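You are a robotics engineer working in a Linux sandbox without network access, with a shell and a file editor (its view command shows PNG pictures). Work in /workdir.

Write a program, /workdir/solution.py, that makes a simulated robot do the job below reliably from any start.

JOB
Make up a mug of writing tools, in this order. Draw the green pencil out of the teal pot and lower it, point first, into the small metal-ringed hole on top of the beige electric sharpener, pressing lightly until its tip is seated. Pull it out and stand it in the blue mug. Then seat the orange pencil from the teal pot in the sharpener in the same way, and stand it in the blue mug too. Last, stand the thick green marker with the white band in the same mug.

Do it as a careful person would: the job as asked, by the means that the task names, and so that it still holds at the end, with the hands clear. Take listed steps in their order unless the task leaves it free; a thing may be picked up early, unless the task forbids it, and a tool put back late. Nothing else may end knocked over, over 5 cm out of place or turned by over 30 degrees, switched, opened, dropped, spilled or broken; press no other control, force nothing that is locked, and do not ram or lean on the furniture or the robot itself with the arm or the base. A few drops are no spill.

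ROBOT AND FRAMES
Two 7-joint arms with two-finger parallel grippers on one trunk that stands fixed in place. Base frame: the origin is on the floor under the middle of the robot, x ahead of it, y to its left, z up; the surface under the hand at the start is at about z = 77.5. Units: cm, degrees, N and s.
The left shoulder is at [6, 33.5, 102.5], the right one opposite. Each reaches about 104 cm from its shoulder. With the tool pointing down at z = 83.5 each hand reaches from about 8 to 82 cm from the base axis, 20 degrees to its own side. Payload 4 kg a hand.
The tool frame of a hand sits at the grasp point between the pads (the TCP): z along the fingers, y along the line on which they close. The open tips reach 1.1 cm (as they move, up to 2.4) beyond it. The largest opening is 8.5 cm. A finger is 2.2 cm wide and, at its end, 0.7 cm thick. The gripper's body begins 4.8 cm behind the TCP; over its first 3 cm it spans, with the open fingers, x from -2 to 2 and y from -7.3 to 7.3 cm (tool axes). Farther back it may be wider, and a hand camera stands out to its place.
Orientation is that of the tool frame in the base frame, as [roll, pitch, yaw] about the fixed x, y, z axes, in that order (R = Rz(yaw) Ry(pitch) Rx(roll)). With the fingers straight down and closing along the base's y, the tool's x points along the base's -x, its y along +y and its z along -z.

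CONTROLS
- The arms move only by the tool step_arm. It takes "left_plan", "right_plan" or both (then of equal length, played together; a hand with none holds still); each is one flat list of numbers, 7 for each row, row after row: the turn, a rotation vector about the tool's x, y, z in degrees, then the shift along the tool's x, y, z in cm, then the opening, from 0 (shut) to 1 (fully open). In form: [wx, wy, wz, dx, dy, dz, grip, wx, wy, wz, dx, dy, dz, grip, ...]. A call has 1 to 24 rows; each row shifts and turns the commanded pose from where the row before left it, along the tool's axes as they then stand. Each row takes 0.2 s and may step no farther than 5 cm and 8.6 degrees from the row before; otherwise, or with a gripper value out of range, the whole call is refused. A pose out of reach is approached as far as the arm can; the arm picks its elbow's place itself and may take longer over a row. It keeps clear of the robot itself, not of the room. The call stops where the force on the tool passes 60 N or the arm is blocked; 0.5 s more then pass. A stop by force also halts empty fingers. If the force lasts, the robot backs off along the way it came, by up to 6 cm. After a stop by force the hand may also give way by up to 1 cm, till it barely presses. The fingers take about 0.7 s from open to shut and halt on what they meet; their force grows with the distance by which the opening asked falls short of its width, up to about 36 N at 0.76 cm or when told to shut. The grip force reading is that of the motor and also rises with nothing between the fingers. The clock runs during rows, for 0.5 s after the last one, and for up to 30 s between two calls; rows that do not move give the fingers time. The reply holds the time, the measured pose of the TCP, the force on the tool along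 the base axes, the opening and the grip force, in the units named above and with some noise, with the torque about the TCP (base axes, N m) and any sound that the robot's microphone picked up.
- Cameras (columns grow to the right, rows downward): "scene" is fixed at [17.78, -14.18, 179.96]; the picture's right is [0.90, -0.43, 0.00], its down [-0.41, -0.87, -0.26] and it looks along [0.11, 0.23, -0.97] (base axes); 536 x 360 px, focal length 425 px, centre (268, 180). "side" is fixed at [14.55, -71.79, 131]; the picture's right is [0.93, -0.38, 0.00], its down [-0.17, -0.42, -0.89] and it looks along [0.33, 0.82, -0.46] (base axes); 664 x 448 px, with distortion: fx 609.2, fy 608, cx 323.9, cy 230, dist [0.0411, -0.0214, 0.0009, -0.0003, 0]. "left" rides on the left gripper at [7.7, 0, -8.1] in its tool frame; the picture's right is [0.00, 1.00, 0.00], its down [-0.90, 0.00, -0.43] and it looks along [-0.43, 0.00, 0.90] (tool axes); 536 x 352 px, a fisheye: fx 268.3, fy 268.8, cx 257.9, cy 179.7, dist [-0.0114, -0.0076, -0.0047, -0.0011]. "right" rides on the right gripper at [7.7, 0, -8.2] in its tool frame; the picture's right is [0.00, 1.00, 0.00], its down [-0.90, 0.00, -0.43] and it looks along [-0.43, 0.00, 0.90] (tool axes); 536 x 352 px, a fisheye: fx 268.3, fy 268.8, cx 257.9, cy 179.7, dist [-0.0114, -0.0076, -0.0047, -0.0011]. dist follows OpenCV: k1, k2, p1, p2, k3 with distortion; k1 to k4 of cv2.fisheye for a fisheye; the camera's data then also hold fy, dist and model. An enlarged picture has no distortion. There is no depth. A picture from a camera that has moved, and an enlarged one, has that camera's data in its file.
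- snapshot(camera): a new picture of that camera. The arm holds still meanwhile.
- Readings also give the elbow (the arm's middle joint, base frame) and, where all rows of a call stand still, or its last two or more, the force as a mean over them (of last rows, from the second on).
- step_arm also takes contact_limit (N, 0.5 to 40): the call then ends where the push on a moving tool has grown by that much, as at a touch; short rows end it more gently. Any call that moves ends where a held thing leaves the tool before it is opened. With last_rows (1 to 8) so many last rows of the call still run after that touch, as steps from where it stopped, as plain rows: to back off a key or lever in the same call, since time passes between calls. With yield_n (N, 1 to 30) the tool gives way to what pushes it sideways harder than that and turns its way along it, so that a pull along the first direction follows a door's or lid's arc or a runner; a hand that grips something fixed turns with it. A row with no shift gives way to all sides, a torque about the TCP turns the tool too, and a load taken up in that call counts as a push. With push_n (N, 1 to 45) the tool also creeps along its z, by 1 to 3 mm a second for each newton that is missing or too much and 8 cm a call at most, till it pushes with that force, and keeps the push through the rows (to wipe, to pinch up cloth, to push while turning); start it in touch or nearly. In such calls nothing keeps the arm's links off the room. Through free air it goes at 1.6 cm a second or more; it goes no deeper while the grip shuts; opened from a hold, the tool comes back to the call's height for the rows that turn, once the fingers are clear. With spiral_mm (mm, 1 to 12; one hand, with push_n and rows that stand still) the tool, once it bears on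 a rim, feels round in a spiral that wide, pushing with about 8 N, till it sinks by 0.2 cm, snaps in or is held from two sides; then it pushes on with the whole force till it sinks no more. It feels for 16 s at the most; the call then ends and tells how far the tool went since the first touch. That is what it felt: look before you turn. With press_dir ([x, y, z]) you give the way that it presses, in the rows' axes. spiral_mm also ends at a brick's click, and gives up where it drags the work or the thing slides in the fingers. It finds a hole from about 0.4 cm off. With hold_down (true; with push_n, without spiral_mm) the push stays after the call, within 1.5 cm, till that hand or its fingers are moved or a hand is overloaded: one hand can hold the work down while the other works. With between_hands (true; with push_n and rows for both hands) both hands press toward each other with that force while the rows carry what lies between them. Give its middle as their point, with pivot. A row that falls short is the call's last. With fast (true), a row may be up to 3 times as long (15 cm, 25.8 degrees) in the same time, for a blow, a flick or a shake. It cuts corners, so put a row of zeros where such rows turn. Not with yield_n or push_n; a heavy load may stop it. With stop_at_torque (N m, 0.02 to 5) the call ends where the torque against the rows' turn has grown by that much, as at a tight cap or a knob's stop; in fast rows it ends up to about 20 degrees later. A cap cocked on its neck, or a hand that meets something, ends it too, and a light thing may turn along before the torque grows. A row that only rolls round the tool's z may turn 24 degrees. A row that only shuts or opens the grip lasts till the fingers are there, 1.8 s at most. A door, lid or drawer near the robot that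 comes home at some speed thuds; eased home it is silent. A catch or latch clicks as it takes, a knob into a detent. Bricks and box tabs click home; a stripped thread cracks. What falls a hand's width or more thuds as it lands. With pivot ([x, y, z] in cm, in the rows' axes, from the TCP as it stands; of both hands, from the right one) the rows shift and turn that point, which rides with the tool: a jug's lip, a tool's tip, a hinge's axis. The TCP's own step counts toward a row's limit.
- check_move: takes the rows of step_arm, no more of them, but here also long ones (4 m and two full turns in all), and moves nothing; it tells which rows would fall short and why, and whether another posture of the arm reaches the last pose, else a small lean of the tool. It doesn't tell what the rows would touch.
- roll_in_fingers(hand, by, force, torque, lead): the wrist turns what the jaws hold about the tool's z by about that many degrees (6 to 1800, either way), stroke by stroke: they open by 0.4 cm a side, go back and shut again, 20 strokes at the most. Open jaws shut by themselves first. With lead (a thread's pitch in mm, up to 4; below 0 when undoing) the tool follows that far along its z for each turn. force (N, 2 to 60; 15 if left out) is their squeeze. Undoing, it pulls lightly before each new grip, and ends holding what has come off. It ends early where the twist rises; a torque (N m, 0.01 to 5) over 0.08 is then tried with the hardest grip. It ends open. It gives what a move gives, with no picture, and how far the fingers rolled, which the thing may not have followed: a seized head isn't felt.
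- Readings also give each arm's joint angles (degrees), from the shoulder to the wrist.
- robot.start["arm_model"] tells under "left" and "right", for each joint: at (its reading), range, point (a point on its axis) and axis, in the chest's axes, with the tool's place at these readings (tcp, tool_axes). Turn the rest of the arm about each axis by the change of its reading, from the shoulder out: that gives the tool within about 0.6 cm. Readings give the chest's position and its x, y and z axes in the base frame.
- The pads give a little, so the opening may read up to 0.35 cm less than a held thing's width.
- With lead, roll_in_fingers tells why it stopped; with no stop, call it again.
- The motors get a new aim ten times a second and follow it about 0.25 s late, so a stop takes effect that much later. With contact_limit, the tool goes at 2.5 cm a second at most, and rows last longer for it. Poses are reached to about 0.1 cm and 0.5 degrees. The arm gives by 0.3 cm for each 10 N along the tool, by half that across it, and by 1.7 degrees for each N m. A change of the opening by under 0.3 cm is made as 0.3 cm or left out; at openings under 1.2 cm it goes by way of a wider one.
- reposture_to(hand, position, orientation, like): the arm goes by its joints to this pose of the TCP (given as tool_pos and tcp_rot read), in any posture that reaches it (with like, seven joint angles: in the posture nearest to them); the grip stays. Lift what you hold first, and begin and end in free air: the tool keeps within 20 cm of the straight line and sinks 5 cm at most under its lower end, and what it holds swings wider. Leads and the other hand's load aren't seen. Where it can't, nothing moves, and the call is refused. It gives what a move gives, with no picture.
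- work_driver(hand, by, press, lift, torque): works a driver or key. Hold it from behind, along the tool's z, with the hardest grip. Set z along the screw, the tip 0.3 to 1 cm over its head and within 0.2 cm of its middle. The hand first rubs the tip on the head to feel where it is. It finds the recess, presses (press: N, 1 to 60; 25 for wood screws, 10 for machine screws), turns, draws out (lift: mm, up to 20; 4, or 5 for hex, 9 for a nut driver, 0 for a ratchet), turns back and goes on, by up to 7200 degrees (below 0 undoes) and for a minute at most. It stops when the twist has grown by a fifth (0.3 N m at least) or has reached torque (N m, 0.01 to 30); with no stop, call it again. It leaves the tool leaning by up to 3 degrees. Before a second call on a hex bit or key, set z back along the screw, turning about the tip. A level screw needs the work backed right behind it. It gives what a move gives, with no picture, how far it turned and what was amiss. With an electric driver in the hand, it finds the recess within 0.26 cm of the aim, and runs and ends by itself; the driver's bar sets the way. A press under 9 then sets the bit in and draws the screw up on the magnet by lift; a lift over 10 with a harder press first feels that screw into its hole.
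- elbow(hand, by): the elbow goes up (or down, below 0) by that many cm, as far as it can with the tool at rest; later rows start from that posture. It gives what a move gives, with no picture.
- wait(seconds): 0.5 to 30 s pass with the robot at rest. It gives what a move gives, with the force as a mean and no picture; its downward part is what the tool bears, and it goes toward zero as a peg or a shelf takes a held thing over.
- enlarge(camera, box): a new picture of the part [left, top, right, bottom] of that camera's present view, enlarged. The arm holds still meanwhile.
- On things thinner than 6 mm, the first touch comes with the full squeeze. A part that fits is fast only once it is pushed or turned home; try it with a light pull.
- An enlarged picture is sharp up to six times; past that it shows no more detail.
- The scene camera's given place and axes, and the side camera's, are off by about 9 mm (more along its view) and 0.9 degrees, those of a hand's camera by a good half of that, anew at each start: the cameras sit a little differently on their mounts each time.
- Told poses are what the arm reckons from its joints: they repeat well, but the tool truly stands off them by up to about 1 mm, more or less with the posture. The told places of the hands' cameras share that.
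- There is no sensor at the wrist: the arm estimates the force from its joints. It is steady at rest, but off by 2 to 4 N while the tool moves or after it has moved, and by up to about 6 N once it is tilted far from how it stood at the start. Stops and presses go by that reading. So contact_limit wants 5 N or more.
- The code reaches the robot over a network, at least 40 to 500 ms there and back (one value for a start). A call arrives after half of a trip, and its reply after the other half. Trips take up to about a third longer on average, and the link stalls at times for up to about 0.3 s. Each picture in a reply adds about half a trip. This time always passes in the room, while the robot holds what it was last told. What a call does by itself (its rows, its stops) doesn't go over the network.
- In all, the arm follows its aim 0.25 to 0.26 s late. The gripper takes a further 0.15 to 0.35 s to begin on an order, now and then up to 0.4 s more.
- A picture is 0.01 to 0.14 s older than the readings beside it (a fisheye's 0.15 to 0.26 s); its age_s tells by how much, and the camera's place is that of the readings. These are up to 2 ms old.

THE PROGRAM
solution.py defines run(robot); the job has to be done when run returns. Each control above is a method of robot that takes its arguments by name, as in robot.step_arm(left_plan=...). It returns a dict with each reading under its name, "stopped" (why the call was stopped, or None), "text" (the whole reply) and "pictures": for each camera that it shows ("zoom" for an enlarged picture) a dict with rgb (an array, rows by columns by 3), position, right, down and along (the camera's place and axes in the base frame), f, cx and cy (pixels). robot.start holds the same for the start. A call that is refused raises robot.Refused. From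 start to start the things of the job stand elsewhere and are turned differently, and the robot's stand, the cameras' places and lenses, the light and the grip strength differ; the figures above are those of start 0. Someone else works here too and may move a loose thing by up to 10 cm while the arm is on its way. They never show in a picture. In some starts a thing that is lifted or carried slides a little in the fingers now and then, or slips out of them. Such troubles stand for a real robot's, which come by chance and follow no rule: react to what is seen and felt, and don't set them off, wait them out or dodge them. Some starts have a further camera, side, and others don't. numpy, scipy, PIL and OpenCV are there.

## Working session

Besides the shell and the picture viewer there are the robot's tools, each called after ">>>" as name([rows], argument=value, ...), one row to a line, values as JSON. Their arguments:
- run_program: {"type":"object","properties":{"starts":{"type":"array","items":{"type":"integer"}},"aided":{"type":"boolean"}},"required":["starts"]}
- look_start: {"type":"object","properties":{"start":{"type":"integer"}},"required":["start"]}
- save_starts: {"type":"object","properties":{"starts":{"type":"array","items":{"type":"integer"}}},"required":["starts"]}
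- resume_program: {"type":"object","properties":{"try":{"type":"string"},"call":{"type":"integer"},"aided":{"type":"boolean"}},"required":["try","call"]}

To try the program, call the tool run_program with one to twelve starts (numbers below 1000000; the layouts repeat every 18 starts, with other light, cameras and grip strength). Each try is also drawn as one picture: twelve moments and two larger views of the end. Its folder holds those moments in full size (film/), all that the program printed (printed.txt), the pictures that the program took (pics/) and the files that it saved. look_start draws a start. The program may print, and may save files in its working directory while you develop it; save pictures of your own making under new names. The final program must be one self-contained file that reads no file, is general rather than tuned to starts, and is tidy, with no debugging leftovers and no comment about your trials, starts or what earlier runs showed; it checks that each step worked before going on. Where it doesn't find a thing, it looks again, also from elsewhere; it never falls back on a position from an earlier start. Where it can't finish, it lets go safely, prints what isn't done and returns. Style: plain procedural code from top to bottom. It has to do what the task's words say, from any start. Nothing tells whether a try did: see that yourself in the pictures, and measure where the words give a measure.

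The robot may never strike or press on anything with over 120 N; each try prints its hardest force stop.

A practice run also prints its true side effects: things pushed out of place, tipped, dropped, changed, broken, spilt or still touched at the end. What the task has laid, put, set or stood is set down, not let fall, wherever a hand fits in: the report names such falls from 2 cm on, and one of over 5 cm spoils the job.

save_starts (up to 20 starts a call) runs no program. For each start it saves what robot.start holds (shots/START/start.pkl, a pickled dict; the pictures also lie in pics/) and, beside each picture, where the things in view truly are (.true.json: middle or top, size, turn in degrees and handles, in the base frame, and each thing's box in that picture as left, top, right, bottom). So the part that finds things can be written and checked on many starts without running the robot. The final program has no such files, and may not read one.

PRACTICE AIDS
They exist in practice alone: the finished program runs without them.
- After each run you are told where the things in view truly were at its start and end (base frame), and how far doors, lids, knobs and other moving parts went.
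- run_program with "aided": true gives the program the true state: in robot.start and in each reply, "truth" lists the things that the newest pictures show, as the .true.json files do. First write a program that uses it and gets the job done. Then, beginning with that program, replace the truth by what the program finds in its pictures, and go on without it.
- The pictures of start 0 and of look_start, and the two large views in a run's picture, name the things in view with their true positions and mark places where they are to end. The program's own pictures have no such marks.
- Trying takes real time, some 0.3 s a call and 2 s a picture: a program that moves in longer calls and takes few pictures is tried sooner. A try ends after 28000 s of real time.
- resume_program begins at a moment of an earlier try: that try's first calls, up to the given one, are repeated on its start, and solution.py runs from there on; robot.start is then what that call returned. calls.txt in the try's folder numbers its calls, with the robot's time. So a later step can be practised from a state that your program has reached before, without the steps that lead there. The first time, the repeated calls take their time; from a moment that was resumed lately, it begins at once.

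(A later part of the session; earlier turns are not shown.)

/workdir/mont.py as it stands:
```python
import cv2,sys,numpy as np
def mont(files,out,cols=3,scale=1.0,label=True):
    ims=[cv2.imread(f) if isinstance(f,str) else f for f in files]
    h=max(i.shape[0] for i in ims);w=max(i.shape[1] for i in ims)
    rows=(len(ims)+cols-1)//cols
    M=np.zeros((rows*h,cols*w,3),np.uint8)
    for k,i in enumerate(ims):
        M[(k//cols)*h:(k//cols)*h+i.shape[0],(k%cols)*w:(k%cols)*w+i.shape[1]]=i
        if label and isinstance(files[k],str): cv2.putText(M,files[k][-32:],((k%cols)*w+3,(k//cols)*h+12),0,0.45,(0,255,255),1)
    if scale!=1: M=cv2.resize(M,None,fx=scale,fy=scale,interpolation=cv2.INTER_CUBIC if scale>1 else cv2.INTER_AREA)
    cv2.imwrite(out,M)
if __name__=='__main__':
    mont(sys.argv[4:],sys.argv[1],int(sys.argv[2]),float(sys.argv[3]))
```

```bash
cd /workdir && sed -n 556,700p runs/016_start3/dev.txt | cut -c1-230; cat runs/016_start3/printed.txt
```

```text
     -> search_desk [[34.1  -8.75 78.25] [-0. -1.  0.]]
   -> locate [None [[34.1  -8.75 78.25] [-0. -1.  0.]]]
   -> lying_grips <19>
   take_lying marker [[34.1  -8.75 78.25] [-0. -1.  0.]]
     mv r 2 [ 34.1  -17.97 100.43] az-86 t10 [  59    8   27  108    6   70 -122] w 4.1 t 663.2 
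     -> lying_grips <19>
     ## elbow [  59    8   27  108    6   70 -122] [34.09, -17.98, 100.43] t 664.1 None
     mv r 26 [ 34.04 -21.14 100.23] az90 t45 [ 17  11  44 125 -48  78 141] w 4.1 t 670.5 
     mv r 15 [ 34.16 -21.24  86.02] az91 t45 [  7  36  37 134 -65  70 173] w 4.1 t 676.7 
     look_again marker [[34.1  -8.75 78.25] [-0. -1.  0.]]
       look 99 right
       -> find_lying [[ 34.2  -15.35  78.25] [-0. -1.  0.]]
     -> look_again [[34.2  -8.85 78.25] [-0. -1.  0.]]
     mv r 10 [ 34.22 -21.24  81.1 ] az90 t45 [-18  41   3 135 -67  48 175] w 4.1 t 680.6 
     mv r 9 [ 34.22 -21.34  80.36] az90 t45 [-21  42  -2 135 -67  45 175] w 4.1 t 682.7 stopped in row 8 (right hand): the force on the tool changed by as much as was asked; the commanded pose now lies on the row's line, as far al
     mv r 1 [ 34.21 -21.21  80.52] az90 t45 [-21  42  -2 135 -67  45 175] w 4.1 t 683.4 
     close_on marker [[34.2  -8.85 78.25] [-0. -1.  0.]] [0.00 13.00]
       mv r 2 [ 34.22 -21.22  80.52] az90 t45 [-21  42  -2 135 -67  45 175] w 1.55 t 684.8 
       look 100 right
       -> seen_aside [0.15 view [[34.11 -8.84 78.26] [ 34.11 -21.74  78.25]]]
     mv r 5 [ 34.23 -24.33  82.03] az90 t45 [-24  39   1 133 -59  49 171] w 1.55 t 687.5 
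   -> take_lying True
   stand_in mug
     mv r 28 [ 37.4   28.11 110.63] az135 t51 [  44   54    5   30  -56   97 -101] w 1.55 t 694.5 
     look 101 right
     -> seen_aside [inf view None]
     !! grip_is_unchanged Setback('the marker left the fingers')
     !! stand_in Setback('the marker left the fingers')
   locate marker [pot mug] [34.08 29.77 98.55]
     inspect pot 0
       mv r 15 [ 37.27  27.46 110.43] az135 t51 [  44   53    6   34  -55   96 -100] w 0.0 t 696.5 stopped in row 1 (right hand): the held thing left the tool; the commanded pose is now the measured one
       !! inspect Setback('stopped in row 1 (right hand): the held thing left the tool; the commanded pose is now the measured one')
     !! locate Setback('stopped in row 1 (right hand): the held thing left the tool; the commanded pose is now the measured one')
   locate marker [pot mug] [34.08 29.77 98.55]
     inspect pot 0
       mv r 15 [ 30.68 -13.7  105.13] az57 t22 [  50  -14   18  121   -6   52 -151] w 0.0 t 700.1 
       mv r 2 [ 30.69 -13.7  105.14] az57 t22 [  50  -14   17  121   -6   52 -152] w 8.53 t 702.1 
       look 102 right
       -> find_cup [[35.77 -5.46 87.5 ] 1.30]
       mv r 6 [ 37.45 -13.01 106.27] az103 t14 [ 48   7  31  99 -18  75 -91] w 8.53 t 705.1 
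       look 103 right
       -> find_cup [[35.74 -5.29 87.5 ] 1.30]
       ## elbow [ 48   7  31  99 -18  75 -91] [37.4, -13.01, 106.29] t 707.1 None
       mv r 6 [ 43.85 -11.12 105.05] az145 t22 [ 33  27  26  76 -26  95 -42] w 8.53 t 708.9 
       look 104 right
       -> find_cup [[36.13 -5.61 87.5 ] 1.29]
     -> inspect [[view view view] [[34.55 -9.7  95.07] [34.67 -0.53 95.04] [31.28 -5.09 95.06]]]
        pencils [35.88 -5.46 87.5 ] [array([-1.3, -4.2,  7.9]), array([-1.2,  4.9,  7.8]), array([-4.6,  0.4,  7.9])]
     inspect mug 0
       ## elbow [ 33  27  26  76 -26  95 -42] [43.85, -11.12, 105.05] t 710.9 None
       mv r 12 [ 31.67  20.1  104.64] az82 t22 [  81   26   34   80  -29   60 -140] w 8.53 t 714.0 
       look 105 right
       -> find_cup [[33.26 29.67 87.  ] 0.86]
       ## elbow [  73   25   21   80  -22   58 -145] [31.67, 20.03, 104.66] t 716.5 None
       mv r 5 [ 36.14  22.53 105.8 ] az115 t14 [  61   41   14   46  -21   87 -118] w 8.53 t 718.1 
       look 106 right
       -> find_cup [[33.12 29.67 87.  ] 0.95]
       mv r 3 [ 39.36  22.16 104.66] az129 t22 [ 51  46   7  42 -27  90 -97] w 8.53 t 720.5 
       look 107 right
       -> find_cup [[33.19 29.6  87.  ] 0.82]
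     -> inspect [[view view view] [[34.98 23.59 93.63] [32.47 22.97 93.  ]]]
        pencils [33.19 29.65 87.  ] [array([ 1.8, -6.1,  6.9]), array([-0.7, -6.7,  6.3])]
     -> marker_stands_in False
     search_desk marker [34.08 29.77 98.55]
       mv r 4 [ 38.01  16.01 108.38] az105 t10 [  60   34   16   54  -18   88 -121] w 8.53 t 723.1 
       look 108 right
       -> find_lying None
       mv r 1 [ 37.31  18.21 109.52] az106 t5 [  62   41   18   39  -16   99 -126] w 8.53 t 725.5 
       look 109 right
       -> find_lying None
       mv r 3 [ 35.78  25.77 108.41] az96 t10 [  65   48   18   28  -20   98 -144] w 8.53 t 727.9 
       look 110 right
       -> find_lying None
       mv r 3 [ 40.13  24.34 107.03] az107 t15 [  57   47   13   33  -22   92 -123] w 8.53 t 730.7 
       look 111 right
       -> find_lying None
       mv r 6 [ 35.7   10.38 111.77] az-81 t10 [  67   38   22   40   -6  110 -132] w 8.53 t 734.0 
       look 112 right
       -> find_lying None
       mv r 7 [ 45.29   8.87 109.49] az151 t5 [ 47  40   8  39 -11 102 -73] w 8.53 t 737.1 
       look 113 right
       -> find_lying None
       mv r 11 [ 59.63  18.34 103.99] az76 t30 [  41   46   14   46  -33   68 -130] w 8.53 t 741.4 
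       look 114 right
       -> find_lying None
       mv r 4 [ 65.47  13.51 103.88] az91 t45 [  23   52    1   42  -45   72 -102] w 8.53 t 745.0 
       look 115 right
       -> find_lying None
       mv r 7 [ 58.92   2.01 108.36] az66 t10 [  38   42   21   40  -21   92 -140] w 8.53 t 749.3 
       look 116 right
       -> find_lying None
       mv r 3 [ 61.84  -1.24 107.2 ] az79 t15 [  30   42   16   43  -24   89 -120] w 8.53 t 752.4 
       look 117 right
       -> find_lying None
       mv r 11 [ 34.18 -14.57 111.78] az-102 t10 [  54    8   18   85    4   94 -137] w 8.53 t 757.1 
       look 118 right
       -> find_lying None
       mv r 7 [ 42.41 -19.31 109.49] az129 t5 [ 32  12  19  85  -8  86 -64] w 8.53 t 761.1 
       look 119 right
       -> find_lying None
       mv r 9 [ 60.34 -18.45 110.43] az165 t0 [  28   39   34   44  -21  102 -123] w 8.53 t 764.6 
       look 120 right
       -> find_lying None
       ## elbow [  24   38   24   44  -15  101 -126] [60.31, -18.43, 110.42] t 767.0 None
       mv r 3 [ 63.29 -21.86 109.55] az80 t5 [  15   39   19   42  -16   99 -102] w 8.53 t 768.4 
       look 121 right
       -> find_lying None
       mv r 12 [ 31.26 -37.76 111.54] az-142 t10 [  25   -4   27   98    8   93 -142] w 8.53 t 772.6 
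       look 122 right
       -> find_lying None
       ## elbow [  25   -4   27   98    8   93 -142] [31.31, -37.74, 111.54] t 774.6 None
       mv r 7 [ 34.29 -47.02 109.61] az85 t5 [ 12   1  45  97  -5  85 -60] w 8.53 t 776.7 
       look 123 right
       -> find_lying None
       ## elbow [ 12   1  45  97  -5  85 -60] [34.31, -47.02, 109.6] t 778.7 None
       mv r 10 [ 61.43 -37.77 111.55] az-142 t10 [   8   47   40   27  -22  118 -127] w 8.53 t 781.7 
       look 124 right
       -> find_lying None
       ## elbow [   6   46   30   27  -14  117 -130] [61.43, -37.79, 111.6] t 784.1 None
       mv r 7 [ 64.68 -46.97 109.41] az87 t5 [-12  47  17  27 -18 109 -73] w 8.53 t 786.3 
       look 125 right
       -> find_lying None
       mv r 44 [ 26.26  18.3  104.98] az55 t15 [ 40  32 -53  77  35  71 142] w 8.53 t 798.2 
       look 126 right
       ## elbow [ 56  25 -22  78  16  66 155] [26.24, 18.21, 104.97] t 801.2 None
       mv r 46 [ 32.11  22.21 107.85] az103 t0 [  76   48   43   32  -32  106 -157] w 8.53 t 811.6 
       look 127 right
       ## elbow [  74   48   38   31  -28  106 -159] [32.2, 22.16, 107.86] t 813.9 None
       mv r 7 [ 41.08  17.83 105.  ] az122 t15 [ 58  42  25  49 -32  90 -99] w 8.53 t 815.9 
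       look 128 right
       ## elbow [  51   41    6   48  -19   88 -105] [41.17, 17.81, 105.04] t 818.5 None
       mv r 3 [ 46.52  17.6  103.97] az136 t25 [ 40  53   0  28 -25 100 -88] w 8.53 t 819.9 
       look 129 right
       -> measure_loose None
       mv r 40 [ 27.73  28.26 105.08] az58 t15 [ 56  43 -42  53  34  79 150] w 8.53 t 831.1 
       look 130 right
       ## elbow [ 62  40 -24  53  21  76 156] [27.71, 28.25, 105.05] t 833.7 None
       mv r 46 [ 32.57  28.29 106.14] az78 t10 [  75   48   34   34  -28   93 -158] w 8.53 t 844.5 
       look 131 right
       ## elbow [  72   47   24   34  -21   92 -161] [32.54, 28.3, 106.14] t 846.9 None
       mv r 5 [ 39.38  26.78 105.01] az108 t15 [  59   50   15   30  -25   92 -125] w 8.53 t 848.6 
       look 132 right
       -> measure_loose None
       mv r 41 [ 25.87   4.47 105.07] az49 t15 [ 28  10 -43 100  14  60 153] w 8.53 t 859.8 
       look 133 right
green pencil: test drop
orange pencil: test drop
marker: the marker left the fingers
marker: stopped in row 1 (right hand): the held thing left the tool; the commanded pose is now the measured one
Both pencils were seated in the sharpener, and all three things stand in the mug.
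```

View /workdir/runs/016_start3/film.png

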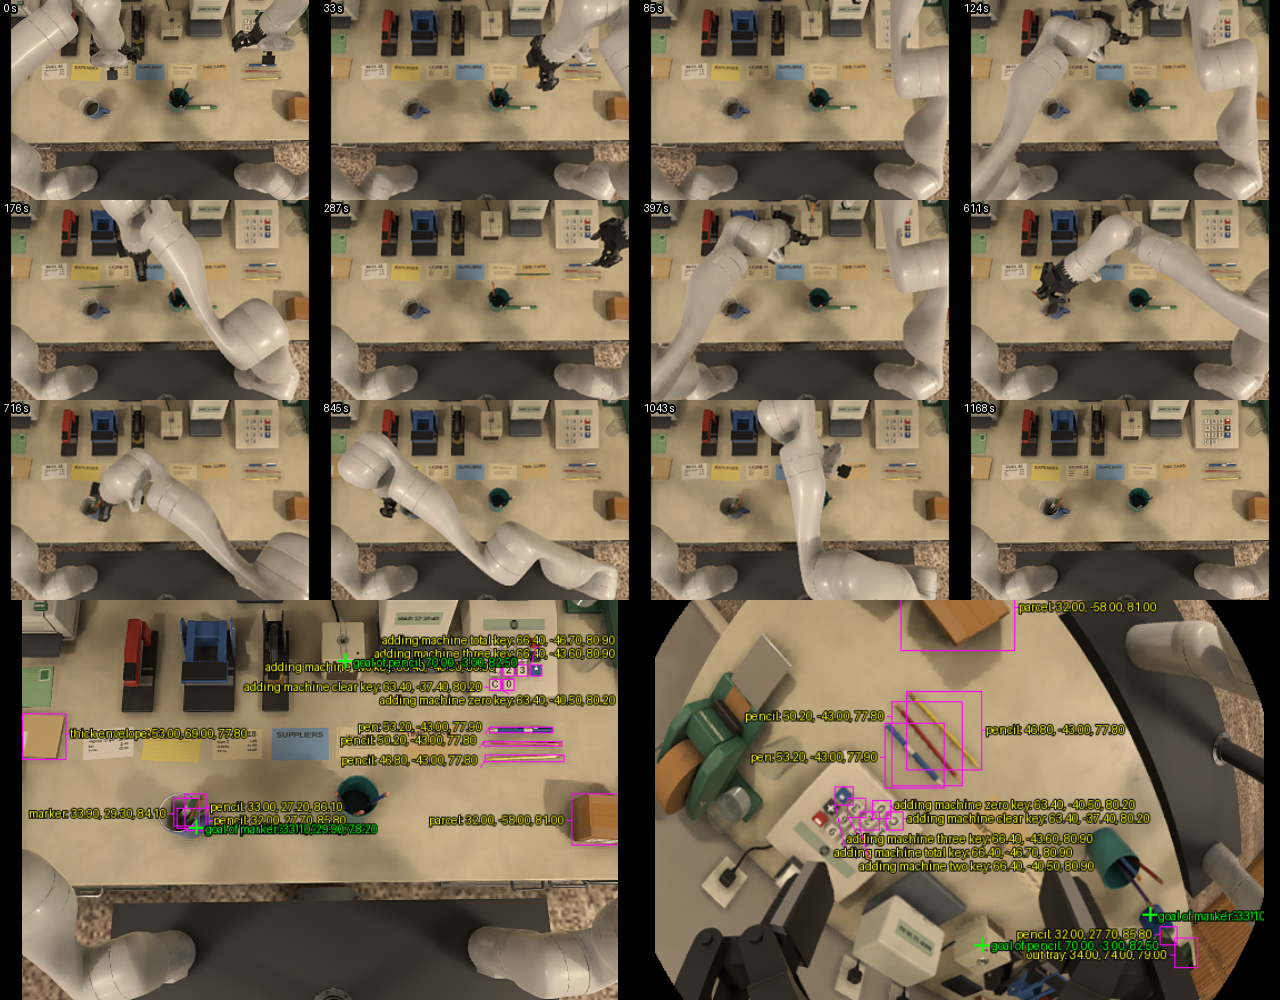

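```bash
cd /workdir && grep -l "left the tool\|left the fingers" runs/*/dev.txt; for f in $(grep -l "left the tool\|left the fingers" runs/*/dev.txt); do echo "== $f"; grep -n "close_on \|left the tool\|left the fingers\|INJECTED\|press_home True\|^ *stand_in" $f | cut -c1-170 | head -30; done | head -150
```

```text
runs/008_start5021/dev.txt
runs/011_start2/dev.txt
runs/012_start2/dev.txt
runs/014_start7203/dev.txt
runs/015_start0/dev.txt
runs/016_start3/dev.txt
== runs/008_start5021/dev.txt
68:     close_on green pencil [[37.55 -6.05 78.07] [ 0.13 -0.11  0.99]] [9.00 13.50]
128:     -> press_home True
137:   stand_in mug
139:     mv r 20 [ 49.87   8.32 112.81] az89 t24 [  39   29   12   58  -27   81 -110] w 0.0 t 171.4 stopped in row 11 (right hand): the held thing left the tool; the comm
140:     !! stand_in Setback('stopped in row 11 (right hand): the held thing left the tool; the commanded pose is now the measured one')
185:     close_on green pencil [[54.5   4.71 77.88] [-0.95  0.31  0.  ]] [1.00 7.00]
191:   stand_in mug
247:     close_on orange pencil [[37.46 -4.   78.08] [0.14 0.1  0.99]] [9.00 13.50]
311:     -> press_home True
320:   stand_in mug
371:     close_on marker [[34.08 -8.73 78.25] [-0. -1.  0.]] [1.00 7.00]
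377:   stand_in mug
== runs/011_start2/dev.txt
68:     close_on green pencil [[ 37.35 -11.12  78.11] [ 0.14 -0.1   0.98]] [9.00 13.50]
76:       INJECTED DROP green pencil [ 49.34 -12.8  113.15]
141:     close_on green pencil [[ 46.53 -13.34  77.88] [0.99 0.16 0.  ]] [0.00 17.60]
188:     close_on green pencil [[ 49.17 -19.27  77.88] [0. 1. 0.]] [0.00 17.60]
236:     -> press_home True
244:   stand_in mug
301:     close_on orange pencil [[37.59 -8.9  78.07] [0.14 0.1  0.99]] [9.00 13.50]
308:       mv r 15 [ 67.33 -10.14 113.12] az58 t32 [  23   33   28   57  -42   77 -120] w 0.0 t 428.3 stopped in row 13 (right hand): the held thing left the tool; the co
309:       !! go_to_sharpener Setback('stopped in row 13 (right hand): the held thing left the tool; the commanded pose is now the measured one')
310:     !! seat_in_sharpener Setback('stopped in row 13 (right hand): the held thing left the tool; the commanded pose is now the measured one')
373:     close_on orange pencil [[58.36 -9.34 76.15] [ 0.81 -0.52  0.27]] [0.00 17.60]
421:     close_on orange pencil [[ 48.75 -35.22  77.88] [0. 1. 0.]] [0.00 17.60]
485:     -> press_home True
493:   stand_in mug
495:     mv r 20 [ 50.07   0.75 110.83] az65 t43 [  19   12   -5   98  -40   44 -109] w 0.0 t 702.5 stopped in row 11 (right hand): the held thing left the tool; the comm
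496:     !! stand_in Setback('stopped in row 11 (right hand): the held thing left the tool; the commanded pose is now the measured one')
560:     close_on orange pencil [[55.83  0.25 77.88] [-0.78  0.63  0.  ]] [0.00 17.60]
608:     close_on orange pencil [[ 52.97 -10.    77.88] [-0.45  0.89  0.  ]] [0.00 17.60]
614:   stand_in mug
685:     close_on marker [[ 34.23 -13.68  78.25] [-0. -1.  0.]] [0.00 13.00]
691:   stand_in mug
== runs/012_start2/dev.txt
69:     close_on green pencil [[ 37.33 -11.11  78.16] [ 0.15 -0.1   0.98]] [9.00 13.50]
75:     INJECTED SHIFT ring [-4.14  1.23  0.  ]
252:           mv r 15 [ 59.7  -11.59 111.92] az89 t4 [  20   39    2   36   -5  103 -145] w 0.0 t 256.1 stopped in row 6 (right hand): the held thing left the tool; the 
253:           !! search_for_ring Setback('the green pencil left the fingers')
254:         !! measure_at_ring Setback('the green pencil left the fingers')
255:       !! go_to_sharpener Setback('the green pencil left the fingers')
256:     !! seat_in_sharpener Setback('the green pencil left the fingers')
318:     close_on green pencil [[ 55.84 -12.38  77.88] [ 0.31 -0.95  0.  ]] [0.00 17.60]
324:   INJECTED SLIDE
364:     close_on green pencil [[ 49.14 -37.01  77.88] [0. 1. 0.]] [0.00 17.60]
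434:           mv r 21 [ 52.09   4.69 110.91] az93 t22 [  23   32  -12   56  -13   82 -140] w 0.0 t 522.5 stopped in row 18 (right hand): the held thing left the tool; th
435:           !! search_for_ring Setback('the green pencil left the fingers')
436:         !! measure_at_ring Setback('the green pencil left the fingers')
437:       !! go_to_sharpener Setback('the green pencil left the fingers')
438:     !! seat_in_sharpener Setback('the green pencil left the fingers')
500:     close_on green pencil [[55.51 -6.39 77.95] [0.53 0.84 0.09]] [0.00 17.60]
507:     mv r 9 [56.67 -4.64 99.65] az58 t50 [-27  36 -58 110 -20   9  63] w 0.0 t 632.5 stopped in row 7 (right hand): the held thing left the tool; the commanded pose i
548:     close_on green pencil [[ 51.3  -14.96  77.88] [0.45 0.89 0.  ]] [0.00 17.60]
593:     close_on green pencil [[ 49.22 -19.3   77.88] [0. 1. 0.]] [0.00 17.60]
693:           mv r 17 [ 39.71   7.88 111.45] az75 t25 [  30   15  -17   83   -9   61 -146] w 0.0 t 891.7 stopped in row 6 (right hand): the held thing left the tool; the
694:           !! search_for_ring Setback('the green pencil left the fingers')
695:         !! measure_at_ring Setback('the green pencil left the fingers')
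696:       !! go_to_sharpener Setback('the green pencil left the fingers')
697:     !! seat_in_sharpener Setback('the green pencil left the fingers')
758:     close_on green pencil [[45.03 14.11 77.88] [-0.89 -0.45  0.  ]] [0.00 17.60]
764:       !! close_on Setback('the fingers missed the green pencil')
829:     close_on green pencil [[39.88 12.1  77.88] [-0.89 -0.45  0.  ]] [0.00 17.60]
874:     close_on green pencil [[53.12 -9.88 77.88] [-0.45  0.89  0.  ]] [0.00 17.60]
== runs/014_start7203/dev.txt
69:     close_on green pencil [[37.58 -6.13 78.03] [ 0.13 -0.1   0.99]] [9.00 13.50]
115:     -> press_home True
123:   stand_in mug
181:     close_on orange pencil [[37.55 -4.05 78.04] [0.14 0.1  0.99]] [9.00 13.50]
189:       mv r 15 [ 67.5   -5.25 113.33] az62 t31 [  28   37   34   50  -46   81 -121] w 0.0 t 211.9 stopped in row 13 (right hand): the held thing left the tool; the co
190:       !! go_to_sharpener Setback('stopped in row 13 (right hand): the held thing left the tool; the commanded pose is now the measured one')
191:     !! seat_in_sharpener Setback('stopped in row 13 (right hand): the held thing left the tool; the commanded pose is now the measured one')
331:     close_on orange pencil [[58.98 -1.12 77.88] [0.87 0.5  0.  ]] [0.00 17.60]
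377:     close_on orange pencil [[ 48.98 -30.54  77.88] [0. 1. 0.]] [0.00 17.60]
433:     -> press_home True
441:   stand_in mug
510:     close_on marker [[34.06 -8.69 78.25] [-0. -1.  0.]] [0.00 13.00]
516:   stand_in mug
== runs/015_start0/dev.txt
66:     close_on green pencil [[42.48 -6.01 78.15] [ 0.14 -0.11  0.98]] [9.00 13.50]
115:     -> press_home True
116:     INJECTED DROP in hole
227:     close_on green pencil [[74.98 -3.05 82.78] [-0.  0.  1.]] [9.00 13.50]
276:     -> press_home True
284:   stand_in mug
287:     mv r 22 [ 38.27  22.04 113.17] az96 t25 [  52   32    2   51  -19   79 -143] w 0.0 t 362.2 stopped in row 19 (right hand): the held thing left the tool; the comm
288:     !! stand_in Setback('stopped in row 19 (right hand): the held thing left the tool; the commanded pose is now the measured one')
347:     close_on green pencil [[41.84 19.92 77.88] [-0.05  1.    0.  ]] [0.00 17.60]
396:     close_on green pencil [[ 52.78 -22.55  77.88] [0. 1. 0.]] [0.00 17.60]
402:   stand_in mug
460:     close_on orange pencil [[42.67 -3.85 78.13] [0.14 0.1  0.99]] [9.00 13.50]
468:       INJECTED DROP orange pencil [ 60.11  -3.22 113.16]
532:     close_on orange pencil [[59.71 -4.09 77.76] [ 0.87 -0.46  0.16]] [0.00 17.60]
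579:     close_on orange pencil [[51.84  5.19 77.88] [-0.78  0.63  0.  ]] [0.00 17.60]
627:     -> press_home True
635:   stand_in mug
638:     mv r 22 [ 59.61   7.1  111.22] az82 t42 [  22   33    2   63  -41   67 -110] w 0.0 t 842.2 stopped in row 10 (right hand): the held thing left the tool; the comm
639:     !! stand_in Setback('stopped in row 10 (right hand): the held thing left the tool; the commanded pose is now the measured one')
1061:     close_on orange pencil [[62.95  7.65 77.88] [-0.36  0.93  0.  ]] [0.00 17.60]
1067:       !! close_on Setback('the fingers missed the orange pencil')
== runs/016_start3/dev.txt
71:     close_on green pencil [[37.56 -6.25 78.05] [ 0.13 -0.1   0.99]] [9.00 13.50]
120:     -> press_home True
128:   stand_in mug
132:     INJECTED DROP green pencil [ 46.15  16.1  113.06]
198:     close_on green pencil [[44.   20.46 77.88] [-0.05  1.    0.  ]] [0.00 17.60]
245:     close_on green pencil [[ 49.05 -30.81  77.88] [0. 1. 0.]] [0.00 17.60]
251:   stand_in mug
310:     close_on orange pencil [[37.54 -4.02 78.02] [0.14 0.1  0.99]] [9.00 13.50]
370:     -> press_home True
378:   stand_in mug
382:     INJECTED DROP orange pencil [ 52.55  10.54 113.19]
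447:     close_on orange pencil [[50.73 12.44 77.88] [-0.74  0.67  0.  ]] [0.00 17.60]
493:     close_on orange pencil [[ 49.17 -30.41  77.88] [0. 1. 0.]] [0.00 17.60]
499:   stand_in mug
572:     close_on marker [[34.2  -8.85 78.25] [-0. -1.  0.]] [0.00 13.00]
578:   stand_in mug
582:     !! grip_is_unchanged Setback('the marker left the fingers')
583:     !! stand_in Setback('the marker left the fingers')
586:       mv r 15 [ 37.27  27.46 110.43] az135 t51 [  44   53    6   34  -55   96 -100] w 0.0 t 696.5 stopped in row 1 (right hand): the held thing left the tool; the co
587:       !! inspect Setback('stopped in row 1 (right hand): the held thing left the tool; the commanded pose is now the measured one')
588:     !! locate Setback('stopped in row 1 (right hand): the held thing left the tool; the commanded pose is now the measured one')
```

```bash
cd /workdir && sed -n 553,830p runs/016_start13/dev.txt | grep -v "^ *mv \|##" | cut -c1-200
```

```text
   -> take_lying True
   stand_in mug
     look 99 right
     -> seen_aside [0.48 view [[37.71 34.79 97.96] [ 38.93  34.59 104.05]]]
     -> grip_is_unchanged True
     look 100 right
     -> find_cup [[33.23 42.53 87.  ] 0.86]
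     -> cup_shift [-0.02  0.05  0.  ]
     look 101 right
     -> find_cup [[33.02 42.82 87.  ] 0.72]
     -> cup_shift [-0.2  0.3  0. ]
   locate marker [mug] [33.02 42.82 87.  ]
     inspect mug 0
       look 102 right
       -> find_cup [[33.25 42.48 87.  ] 0.89]
       look 103 right
       -> find_cup [[33.25 42.48 87.  ] 0.87]
       look 104 right
       -> find_cup [[33.25 42.48 87.  ] 0.83]
     -> inspect [[view view view] [[28.61 43.77 95.21] [29.92 39.32 95.31]]]
        pencils [33.25 42.48 87.  ] [array([-4.6,  1.3,  8.5]), array([-3.3, -3.2,  8.6])]
     -> marker_stands_in True
   -> locate [mug None]
 -> bring_to_mug True
 inspect mug
   look 105 right
   -> find_cup [[33.29 42.52 87.  ] 0.87]
   look 106 right
   -> find_cup [[33.22 42.45 87.  ] 0.88]
   look 107 right
   -> find_cup [[33.22 42.52 87.  ] 0.84]
 -> inspect [[view view view] [[29.91 39.3  95.31] [28.63 43.66 95.27]]]
    pencils [33.24 42.5  87.  ] [array([-3.3, -3.2,  8.6]), array([-4.6,  1.2,  8.6])]
 -> find_standing [[29.96 46.56 78.26] [-0.08 -0.17  0.98]]
 -> find_standing [[31.85 41.95 78.33] [-0.11 -0.16  0.98]]
 -> marker_stands_in True
 -> missing_from_mug [green pencil]
 bring_to_mug green pencil [marker green pencil orange pencil] [mug pot]
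   locate green pencil [mug pot] [35.85 -0.28 87.5 ]
     inspect mug 0
       look 108 right
       -> find_cup [[33.22 42.48 87.  ] 0.87]
       look 109 right
       -> find_cup [[33.22 42.48 87.  ] 0.88]
       look 110 right
       -> find_cup [[33.22 42.48 87.  ] 0.83]
     -> inspect [[view view view] [[28.59 43.81 95.16] [29.89 39.4  95.22]]]
        pencils [33.22 42.48 87.  ] [array([-4.6,  1.3,  8.5]), array([-3.3, -3.1,  8.5])]
     -> find_standing [[30.06 46.46 78.12] [-0.08 -0.15  0.98]]
     inspect pot 0
       look 111 right
       -> find_cup [[35.71 -0.51 87.5 ] 1.30]
       look 112 right
       -> find_cup [[35.89 -0.3  87.5 ] 1.30]
       look 113 right
       -> find_cup [[36.14 -0.2  87.5 ] 1.26]
     -> inspect [[view view view] [[31.16 -0.12 95.08] [34.49 -4.69 95.11] [34.5   4.49 95.05]]]
        pencils [35.92 -0.34 87.5 ] [array([-4.8,  0.2,  7.9]), array([-1.4, -4.3,  7.9]), array([-1.4,  4.8,  7.8])]
     -> find_standing None
     search_desk green pencil [35.85 -0.28 87.5 ]
       look 114 right
       -> find_lying None
       look 115 right
       -> find_lying None
       look 116 right
       -> find_lying None
       look 117 right
       -> find_lying None
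       look 118 right
       -> find_lying None
       look 119 right
       -> find_lying None
       look 120 right
       -> find_lying None
       look 121 right
       -> find_lying None
       look 122 right
       -> find_lying None
       look 123 right
       -> find_lying None
       look 124 right
       -> find_lying None
       look 125 right
       -> find_lying None
       look 126 right
       -> find_lying [[25.2  58.2  77.88] [-0.41  0.91  0.  ]]
       look 127 right
       -> find_lying [[34.   54.6  77.88] [0.16 0.99 0.  ]]
       unreachable right [ 25.91  39.24 102.37]
       unreachable right [ 25.91  39.24 102.37]
       unreachable right [ 22.21  41.86 102.37]
       unreachable right [ 22.21  41.86 102.37]
       look 128 right
       look 129 right
       -> measure_loose None
     -> search_desk [[32.62 45.91 77.88] [0.16 0.99 0.  ]]
   -> locate [None [[32.62 45.91 77.88] [0.16 0.99 0.  ]]]
   -> lying_grips <37>
   fetch green pencil [[32.62 45.91 77.88] [0.16 0.99 0.  ]]
     take_lying green pencil [[32.62 45.91 77.88] [0.16 0.99 0.  ]]
       -> lying_grips <37>
       unreachable left [34.56 58.16 81.59]
       look_again green pencil [[32.62 45.91 77.88] [0.16 0.99 0.  ]]
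         look 130 left
         -> find_lying None
         !! look_again Setback('the green pencil is not where it was')
       !! take_lying Setback('the green pencil is not where it was')
     !! fetch Setback('the green pencil is not where it was')
   locate green pencil [mug pot] [35.85 -0.28 87.5 ]
     inspect mug 0
       look 131 right
       -> find_cup [[33.19 42.45 87.  ] 0.86]
       look 132 right
       -> find_cup [[33.19 42.52 87.  ] 0.88]
       look 133 right
       -> find_cup [[33.19 42.52 87.  ] 0.84]
     -> inspect [[view view view] [[29.89 39.38 95.25] [28.57 43.81 95.17]]]
        pencils [33.19 42.5  87.  ] [array([-3.3, -3.1,  8.6]), array([-4.6,  1.3,  8.5])]
     -> find_standing [[29.48 47.4  78.27] [-0.05 -0.21  0.98]]
     inspect pot 0
       look 134 right
       -> find_cup [[35.78 -0.16 87.5 ] 1.31]
       look 135 right
       -> find_cup [[35.96 -0.3  87.5 ] 1.30]
       look 136 right
       -> find_cup [[36.11 -0.16 87.5 ] 1.23]
     -> inspect [[view view view] [[34.49 -4.68 95.1 ] [31.17 -0.11 95.08] [34.5   4.5  95.05]]]
        pencils [35.95 -0.2  87.5 ] [array([-1.5, -4.5,  7.9]), array([-4.8,  0.1,  7.9]), array([-1.4,  4.7,  7.8])]
     -> find_standing None
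     search_desk green pencil [35.85 -0.28 87.5 ]
       look 137 right
       -> find_lying None
       look 138 right
       -> find_lying None
       look 139 right
       -> find_lying None
       look 140 right
       -> find_lying None
       look 141 right
       -> find_lying None
       look 142 right
       -> find_lying None
       look 143 right
       -> find_lying None
       look 144 right
       -> find_lying None
       look 145 right
       -> find_lying None
       look 146 right
       -> find_lying None
       look 147 right
       -> find_lying None
       look 148 right
       -> find_lying None
       look 149 right
       -> find_lying [[25.4  58.   77.88] [-0.41  0.91  0.  ]]
       unreachable right [ 24.82  42.37 100.41]
       unreachable right [ 24.82  42.37 100.41]
       look 150 right
       -> find_lying [[20.8  60.2  77.88] [ 0.54 -0.84  0.  ]]
       look 151 right
       -> find_lying None
       look 152 right
       -> find_lying None
       look 153 right
       -> find_lying None
       look 154 right
       -> find_lying None
       look 155 right
       look 156 right
       look 157 right
       look 158 right
       -> measure_loose None
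       look 159 right
       look 160 right
       look 161 right
       look 162 right
       -> measure_loose None
       look 163 right
```

```bash
cd /workdir && sed -n 195,250p runs/016_start6/dev.txt | cut -c1-200; sed -n 586,640p runs/016_start6/dev.txt | cut -c1-200
```

```text
     -> search_desk [[45.5  23.56 77.44] [-0.94  0.35  0.  ]]
   -> locate [None [[45.5  23.56 77.44] [-0.94  0.35  0.  ]]]
   -> lying_grips <29>
   fetch green pencil [[45.5  23.56 77.44] [-0.94  0.35  0.  ]]
     mv r 21 [ 45.17 -45.07 118.38] az50 t0 [  13   16   45   66  -12  102 -102] w 8.5 t 238.2 
     take_lying green pencil [[45.5  23.56 77.44] [-0.94  0.35  0.  ]]
       mv l 2 [ 42.    66.02 118.44] az-175 t0 [ -18   31   57   48  -28  112 -170] w 3.39 t 240.0 
       -> lying_grips <29>
       ## elbow [ -21   30   49   47  -24  110 -172] [42.0, 66.01, 118.46] t 241.2 None
       unreachable left [42.04 24.86 81.52]
       mv l 34 [ 42.03  24.86 103.82] az159 t0 [11 10 -2 97  0 73  8] w 3.39 t 249.5 
       mv l 18 [42.05 24.88 86.04] az6 t0 [ 11  24  -2 117   1  40   7] w 3.39 t 257.3 
       look_again green pencil [[45.5  23.56 77.44] [-0.94  0.35  0.  ]]
         look 40 left
         -> find_lying [[36.87 26.65 77.88] [-0.93  0.36  0.  ]]
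       -> look_again [[45.08 23.5  77.88] [-0.93  0.36  0.  ]]
       mv l 11 [41.54 24.84 80.94] az159 t0 [ 11  30  -2 120   2  30   6] w 3.39 t 261.7 
       mv l 15 [41.62 24.81 79.8 ] az159 t0 [ 12  31  -2 121   2  28   6] w 3.39 t 264.9 stopped in row 13 (left hand): the force on the tool changed by as much as was asked; the commanded pose now li
       mv l 1 [41.61 24.81 79.93] az159 t0 [ 12  31  -2 121   2  28   6] w 3.39 t 265.7 
       close_on green pencil [[45.08 23.5  77.88] [-0.93  0.36  0.  ]] [0.00 17.60]
         mv l 2 [41.6  24.81 79.94] az159 t0 [ 12  31  -2 121   2  28   6] w 0.8 t 267.4 
         look 41 left
         -> seen_aside [0.05 view [[43.6  24.1  77.88] [29.96 29.31 77.88]]]
       mv l 3 [41.6  24.8  81.51] az159 t0 [ 11  29  -2 120   2  31   6] w 0.8 t 269.8 
     -> take_lying False
     lay_down
       mv l 25 [ 49.   -18.32  83.95] az-116 t0 [ 44  62 -17  44  16  75  33] w 0.8 t 276.5 
       mv l 14 [ 48.99 -18.3   80.1 ] az-116 t0 [ 44  64 -17  47  16  71  33] w 0.8 t 279.9 
       mv l 2 [ 48.98 -18.3   80.09] az-116 t0 [ 44  64 -17  47  16  71  33] w 2.34 t 281.3 
       mv l 4 [ 49.01 -18.34  83.98] az72 t0 [ 45  62 -17  44  16  76  33] w 2.34 t 282.8 
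     -> lay_down [ 48.97 -13.23  78.01]
     mv l 36 [ 42.51  66.06 118.55] az-59 t0 [-48  28 -11  44   5 108 170] w 2.34 t 291.6 
     mv l 2 [ 42.5   66.03 118.52] az49 t0 [-47  28 -11  45   6 108 170] w 8.5 t 293.4 
   -> fetch [ 48.97 -13.23  78.01]
   locate green pencil [] [ 48.97 -13.23  78.01]
     search_desk green pencil [ 48.97 -13.23  78.01]
       ## elbow [  13   16   45   66  -11  102 -102] [45.16, -44.98, 118.42] t 294.3 None
       mv r 10 [ 47.07 -17.36 111.77] az-113 t10 [  44   24   32   66   -5   99 -129] w 8.5 t 297.2 
       look 42 right
       -> find_lying [[ 48.97 -13.83  77.88] [0. 1. 0.]]
       ## elbow [  33   23   13   66    2   99 -135] [47.07, -17.41, 111.77] t 300.7 None
       mv r 4 [ 48.73 -16.17 100.41] az-96 t10 [  33   26    9   81    5   78 -121] w 8.5 t 302.2 
       look 43 right
       -> find_lying [[ 48.97 -13.83  77.88] [0. 1. 0.]]
       mv r 40 [ 35.56 -17.37 105.09] az15 t15 [  6  -6 -23 113   2  58 165] w 8.5 t 313.3 
       look 44 right
       mv r 44 [ 49.66 -13.1  109.09] az-130 t20 [  37   39   20   46   -3  114 -150] w 8.5 t 324.7 
       look 45 right
       mv r 8 [ 50.09 -27.68 104.98] az95 t15 [  1  20   6  84 -17  80 -77] w 8.5 t 328.3 
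       look 46 right
       mv r 7 [ 57.08 -19.5  107.09] az146 t5 [ 12  34  -2  56  -2  94 -48] w 8.5 t 331.6 
       look 47 right
       -> measure_loose [[ 49.01 -22.43  77.71] [-0.  1. -0.]]
     -> search_desk [[ 49.01 -22.43  77.71] [-0.  1. -0.]]
   -> locate [None [[ 49.01 -22.43  77.71] [-0.  1. -0.]]]
   -> lying_grips <81>
   -> take_lying True
   stand_in mug
     mv r 29 [ 38.99  34.31 110.54] az116 t54 [  43   48   -6   45  -48   71 -100] w 1.61 t 759.5 
     look 103 right
     -> seen_aside [0.59 view [[37.93 37.85 98.83] [ 37.81  36.79 104.66]]]
     -> grip_is_unchanged False
     go_to_sharpener
       mv r 20 [ 67.85  -6.65 104.81] az61 t45 [ 14  32  10  80 -54  52 -98] w 1.61 t 765.6 
       mv l 21 [ 54.57   5.43 106.71] az-27 t35 [  49   12   23  100   -8   34 -176] w 8.5 t 770.6 
       measure_at_ring
         look 104 right
         look 105 left
         -> find_ring [[69.98 -2.8  87.6 ] 0.75]
         -> find_ring [[70.15 -3.71 87.6 ] 0.76]
          grip [ 7.1  -0.05  9.94] [-40.99   0.83 -40.02] tip-ring [-1.14 -2.08  5.17] ring [69.98 -2.8  87.6 ]
     -> go_to_sharpener 60.65
     !! stand_in Setback('the marker seemed to have slid and was measured again')
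   stand_in mug
     mv l 21 [ 41.8   66.01 118.56] az-85 t0 [ -19   31   57   48  -28  112 -170] w 8.5 t 778.1 
     mv r 21 [ 36.67  34.08 110.26] az110 t51 [ 46  42  -6  56 -46  61 -95] w 1.61 t 783.1 
     look 106 right
     -> seen_aside [0.47 view [[36.89 37.79 99.13] [ 36.07  36.85 104.1 ]]]
     -> grip_is_unchanged True
     mv r 7 [ 36.87  34.07 101.08] az110 t51 [ 44  46  -9  66 -50  52 -84] w 1.61 t 788.7 
     look 107 right
     -> find_cup [[37.05 38.78 87.  ] 0.84]
     -> cup_shift [-0.13  0.2   0.  ]
     mv r 1 [ 36.66  34.31 101.2 ] az110 t51 [ 44  46  -9  66 -50  51 -84] w 1.61 t 790.8 
     mv r 21 [36.75 34.39 90.83] az110 t51 [ 42  54 -14  72 -55  42 -71] w 1.61 t 795.6 
     mv r 7 [36.76 34.38 89.87] az110 t51 [ 42  55 -14  72 -55  41 -70] w 1.61 t 798.4 
     look 108 right
     -> find_cup [[37.09 38.43 87.  ] 0.56]
     -> cup_shift [ 0.05 -0.34  0.  ]
     mv r 2 [36.68 34.41 89.77] az110 t52 [ 42  55 -14  72 -55  41 -70] w 3.08 t 801.2 
     mv r 10 [37.02 31.16 98.65] az110 t51 [ 40  45 -12  73 -52  48 -78] w 3.08 t 803.8 
   locate marker [mug] [37.09 38.43 87.  ]
     inspect mug 0
       mv r 8 [ 35.67  28.85 104.62] az82 t22 [  70   39   20   55  -23   68 -150] w 3.08 t 806.2 
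       mv r 2 [ 35.69  28.83 104.65] az81 t22 [  70   39   20   56  -23   68 -150] w 8.5 t 808.2 
       look 109 right
       -> find_cup [[37.14 38.52 87.  ] 0.82]
       mv r 4 [ 39.74  28.57 104.28] az105 t24 [  57   46   11   42  -28   79 -123] w 8.5 t 811.0 
       look 110 right
       -> find_cup [[37.14 38.59 87.  ] 0.80]
       mv r 1 [ 38.51  28.79 104.68] az98 t22 [  61   44   14   45  -26   76 -131] w 8.5 t 813.5 
       look 111 right
       -> find_cup [[37.14 38.59 87.  ] 0.82]
     -> inspect [[view view view] [[40.29 41.66 95.09] [33.82 41.78 95.04]]]
        pencils [37.14 38.57 87.  ] [array([3.2, 3.1, 8.4]), array([-3.3,  3.2,  8.3])]
     -> marker_stands_in True
   -> locate [mug None]
 -> bring_to_mug True
 inspect mug
   mv r 3 [ 35.79  28.87 104.65] az81 t22 [  70   39   20   55  -23   68 -150] w 8.5 t 816.1 
   look 112 right
```

```bash
cd /workdir && cat sv.py dv.py && python3 sv.py 016_start13 3 0.8 105-107 126 127 130
```

```text
import pickle,sys,cv2,numpy as np
from mont import mont
V=pickle.load(open(f'/workdir/runs/{sys.argv[1]}/views.pkl','rb'))
idx=[]
for a in sys.argv[4:]:
    idx+=list(range(int(a.split('-')[0]),min(len(V)-1,int(a.split('-')[-1]))+1))
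ims=[]
for i in idx:
    im=V[i][1]['rgb'][:,:,::-1].copy();cv2.putText(im,f'{i} {V[i][0]}',(3,26),0,0.9,(0,255,255),2);ims.append(im)
mont(ims,'v/a.png',int(sys.argv[2]),float(sys.argv[3]))
import pickle,time,sys
from mont import mont
exec(open('/workdir/final.py').read())
np.set_printoptions(precision=2,suppress=True,linewidth=170)
def views(run):
    V=pickle.load(open(f'/workdir/runs/{run}/views.pkl','rb'))
    return [dict(with_colours(v,dc),hand=h,pose=p,held=hd,world=w) for h,v,dc,p,hd,w in V]
def overlay(v,colour):
    im=v['rgb'][:,:,::-1].copy();m=colour_mask(v,colour);return np.hstack([im,cv2.cvtColor((m*255).astype(np.uint8),cv2.COLOR_GRAY2BGR)])
```

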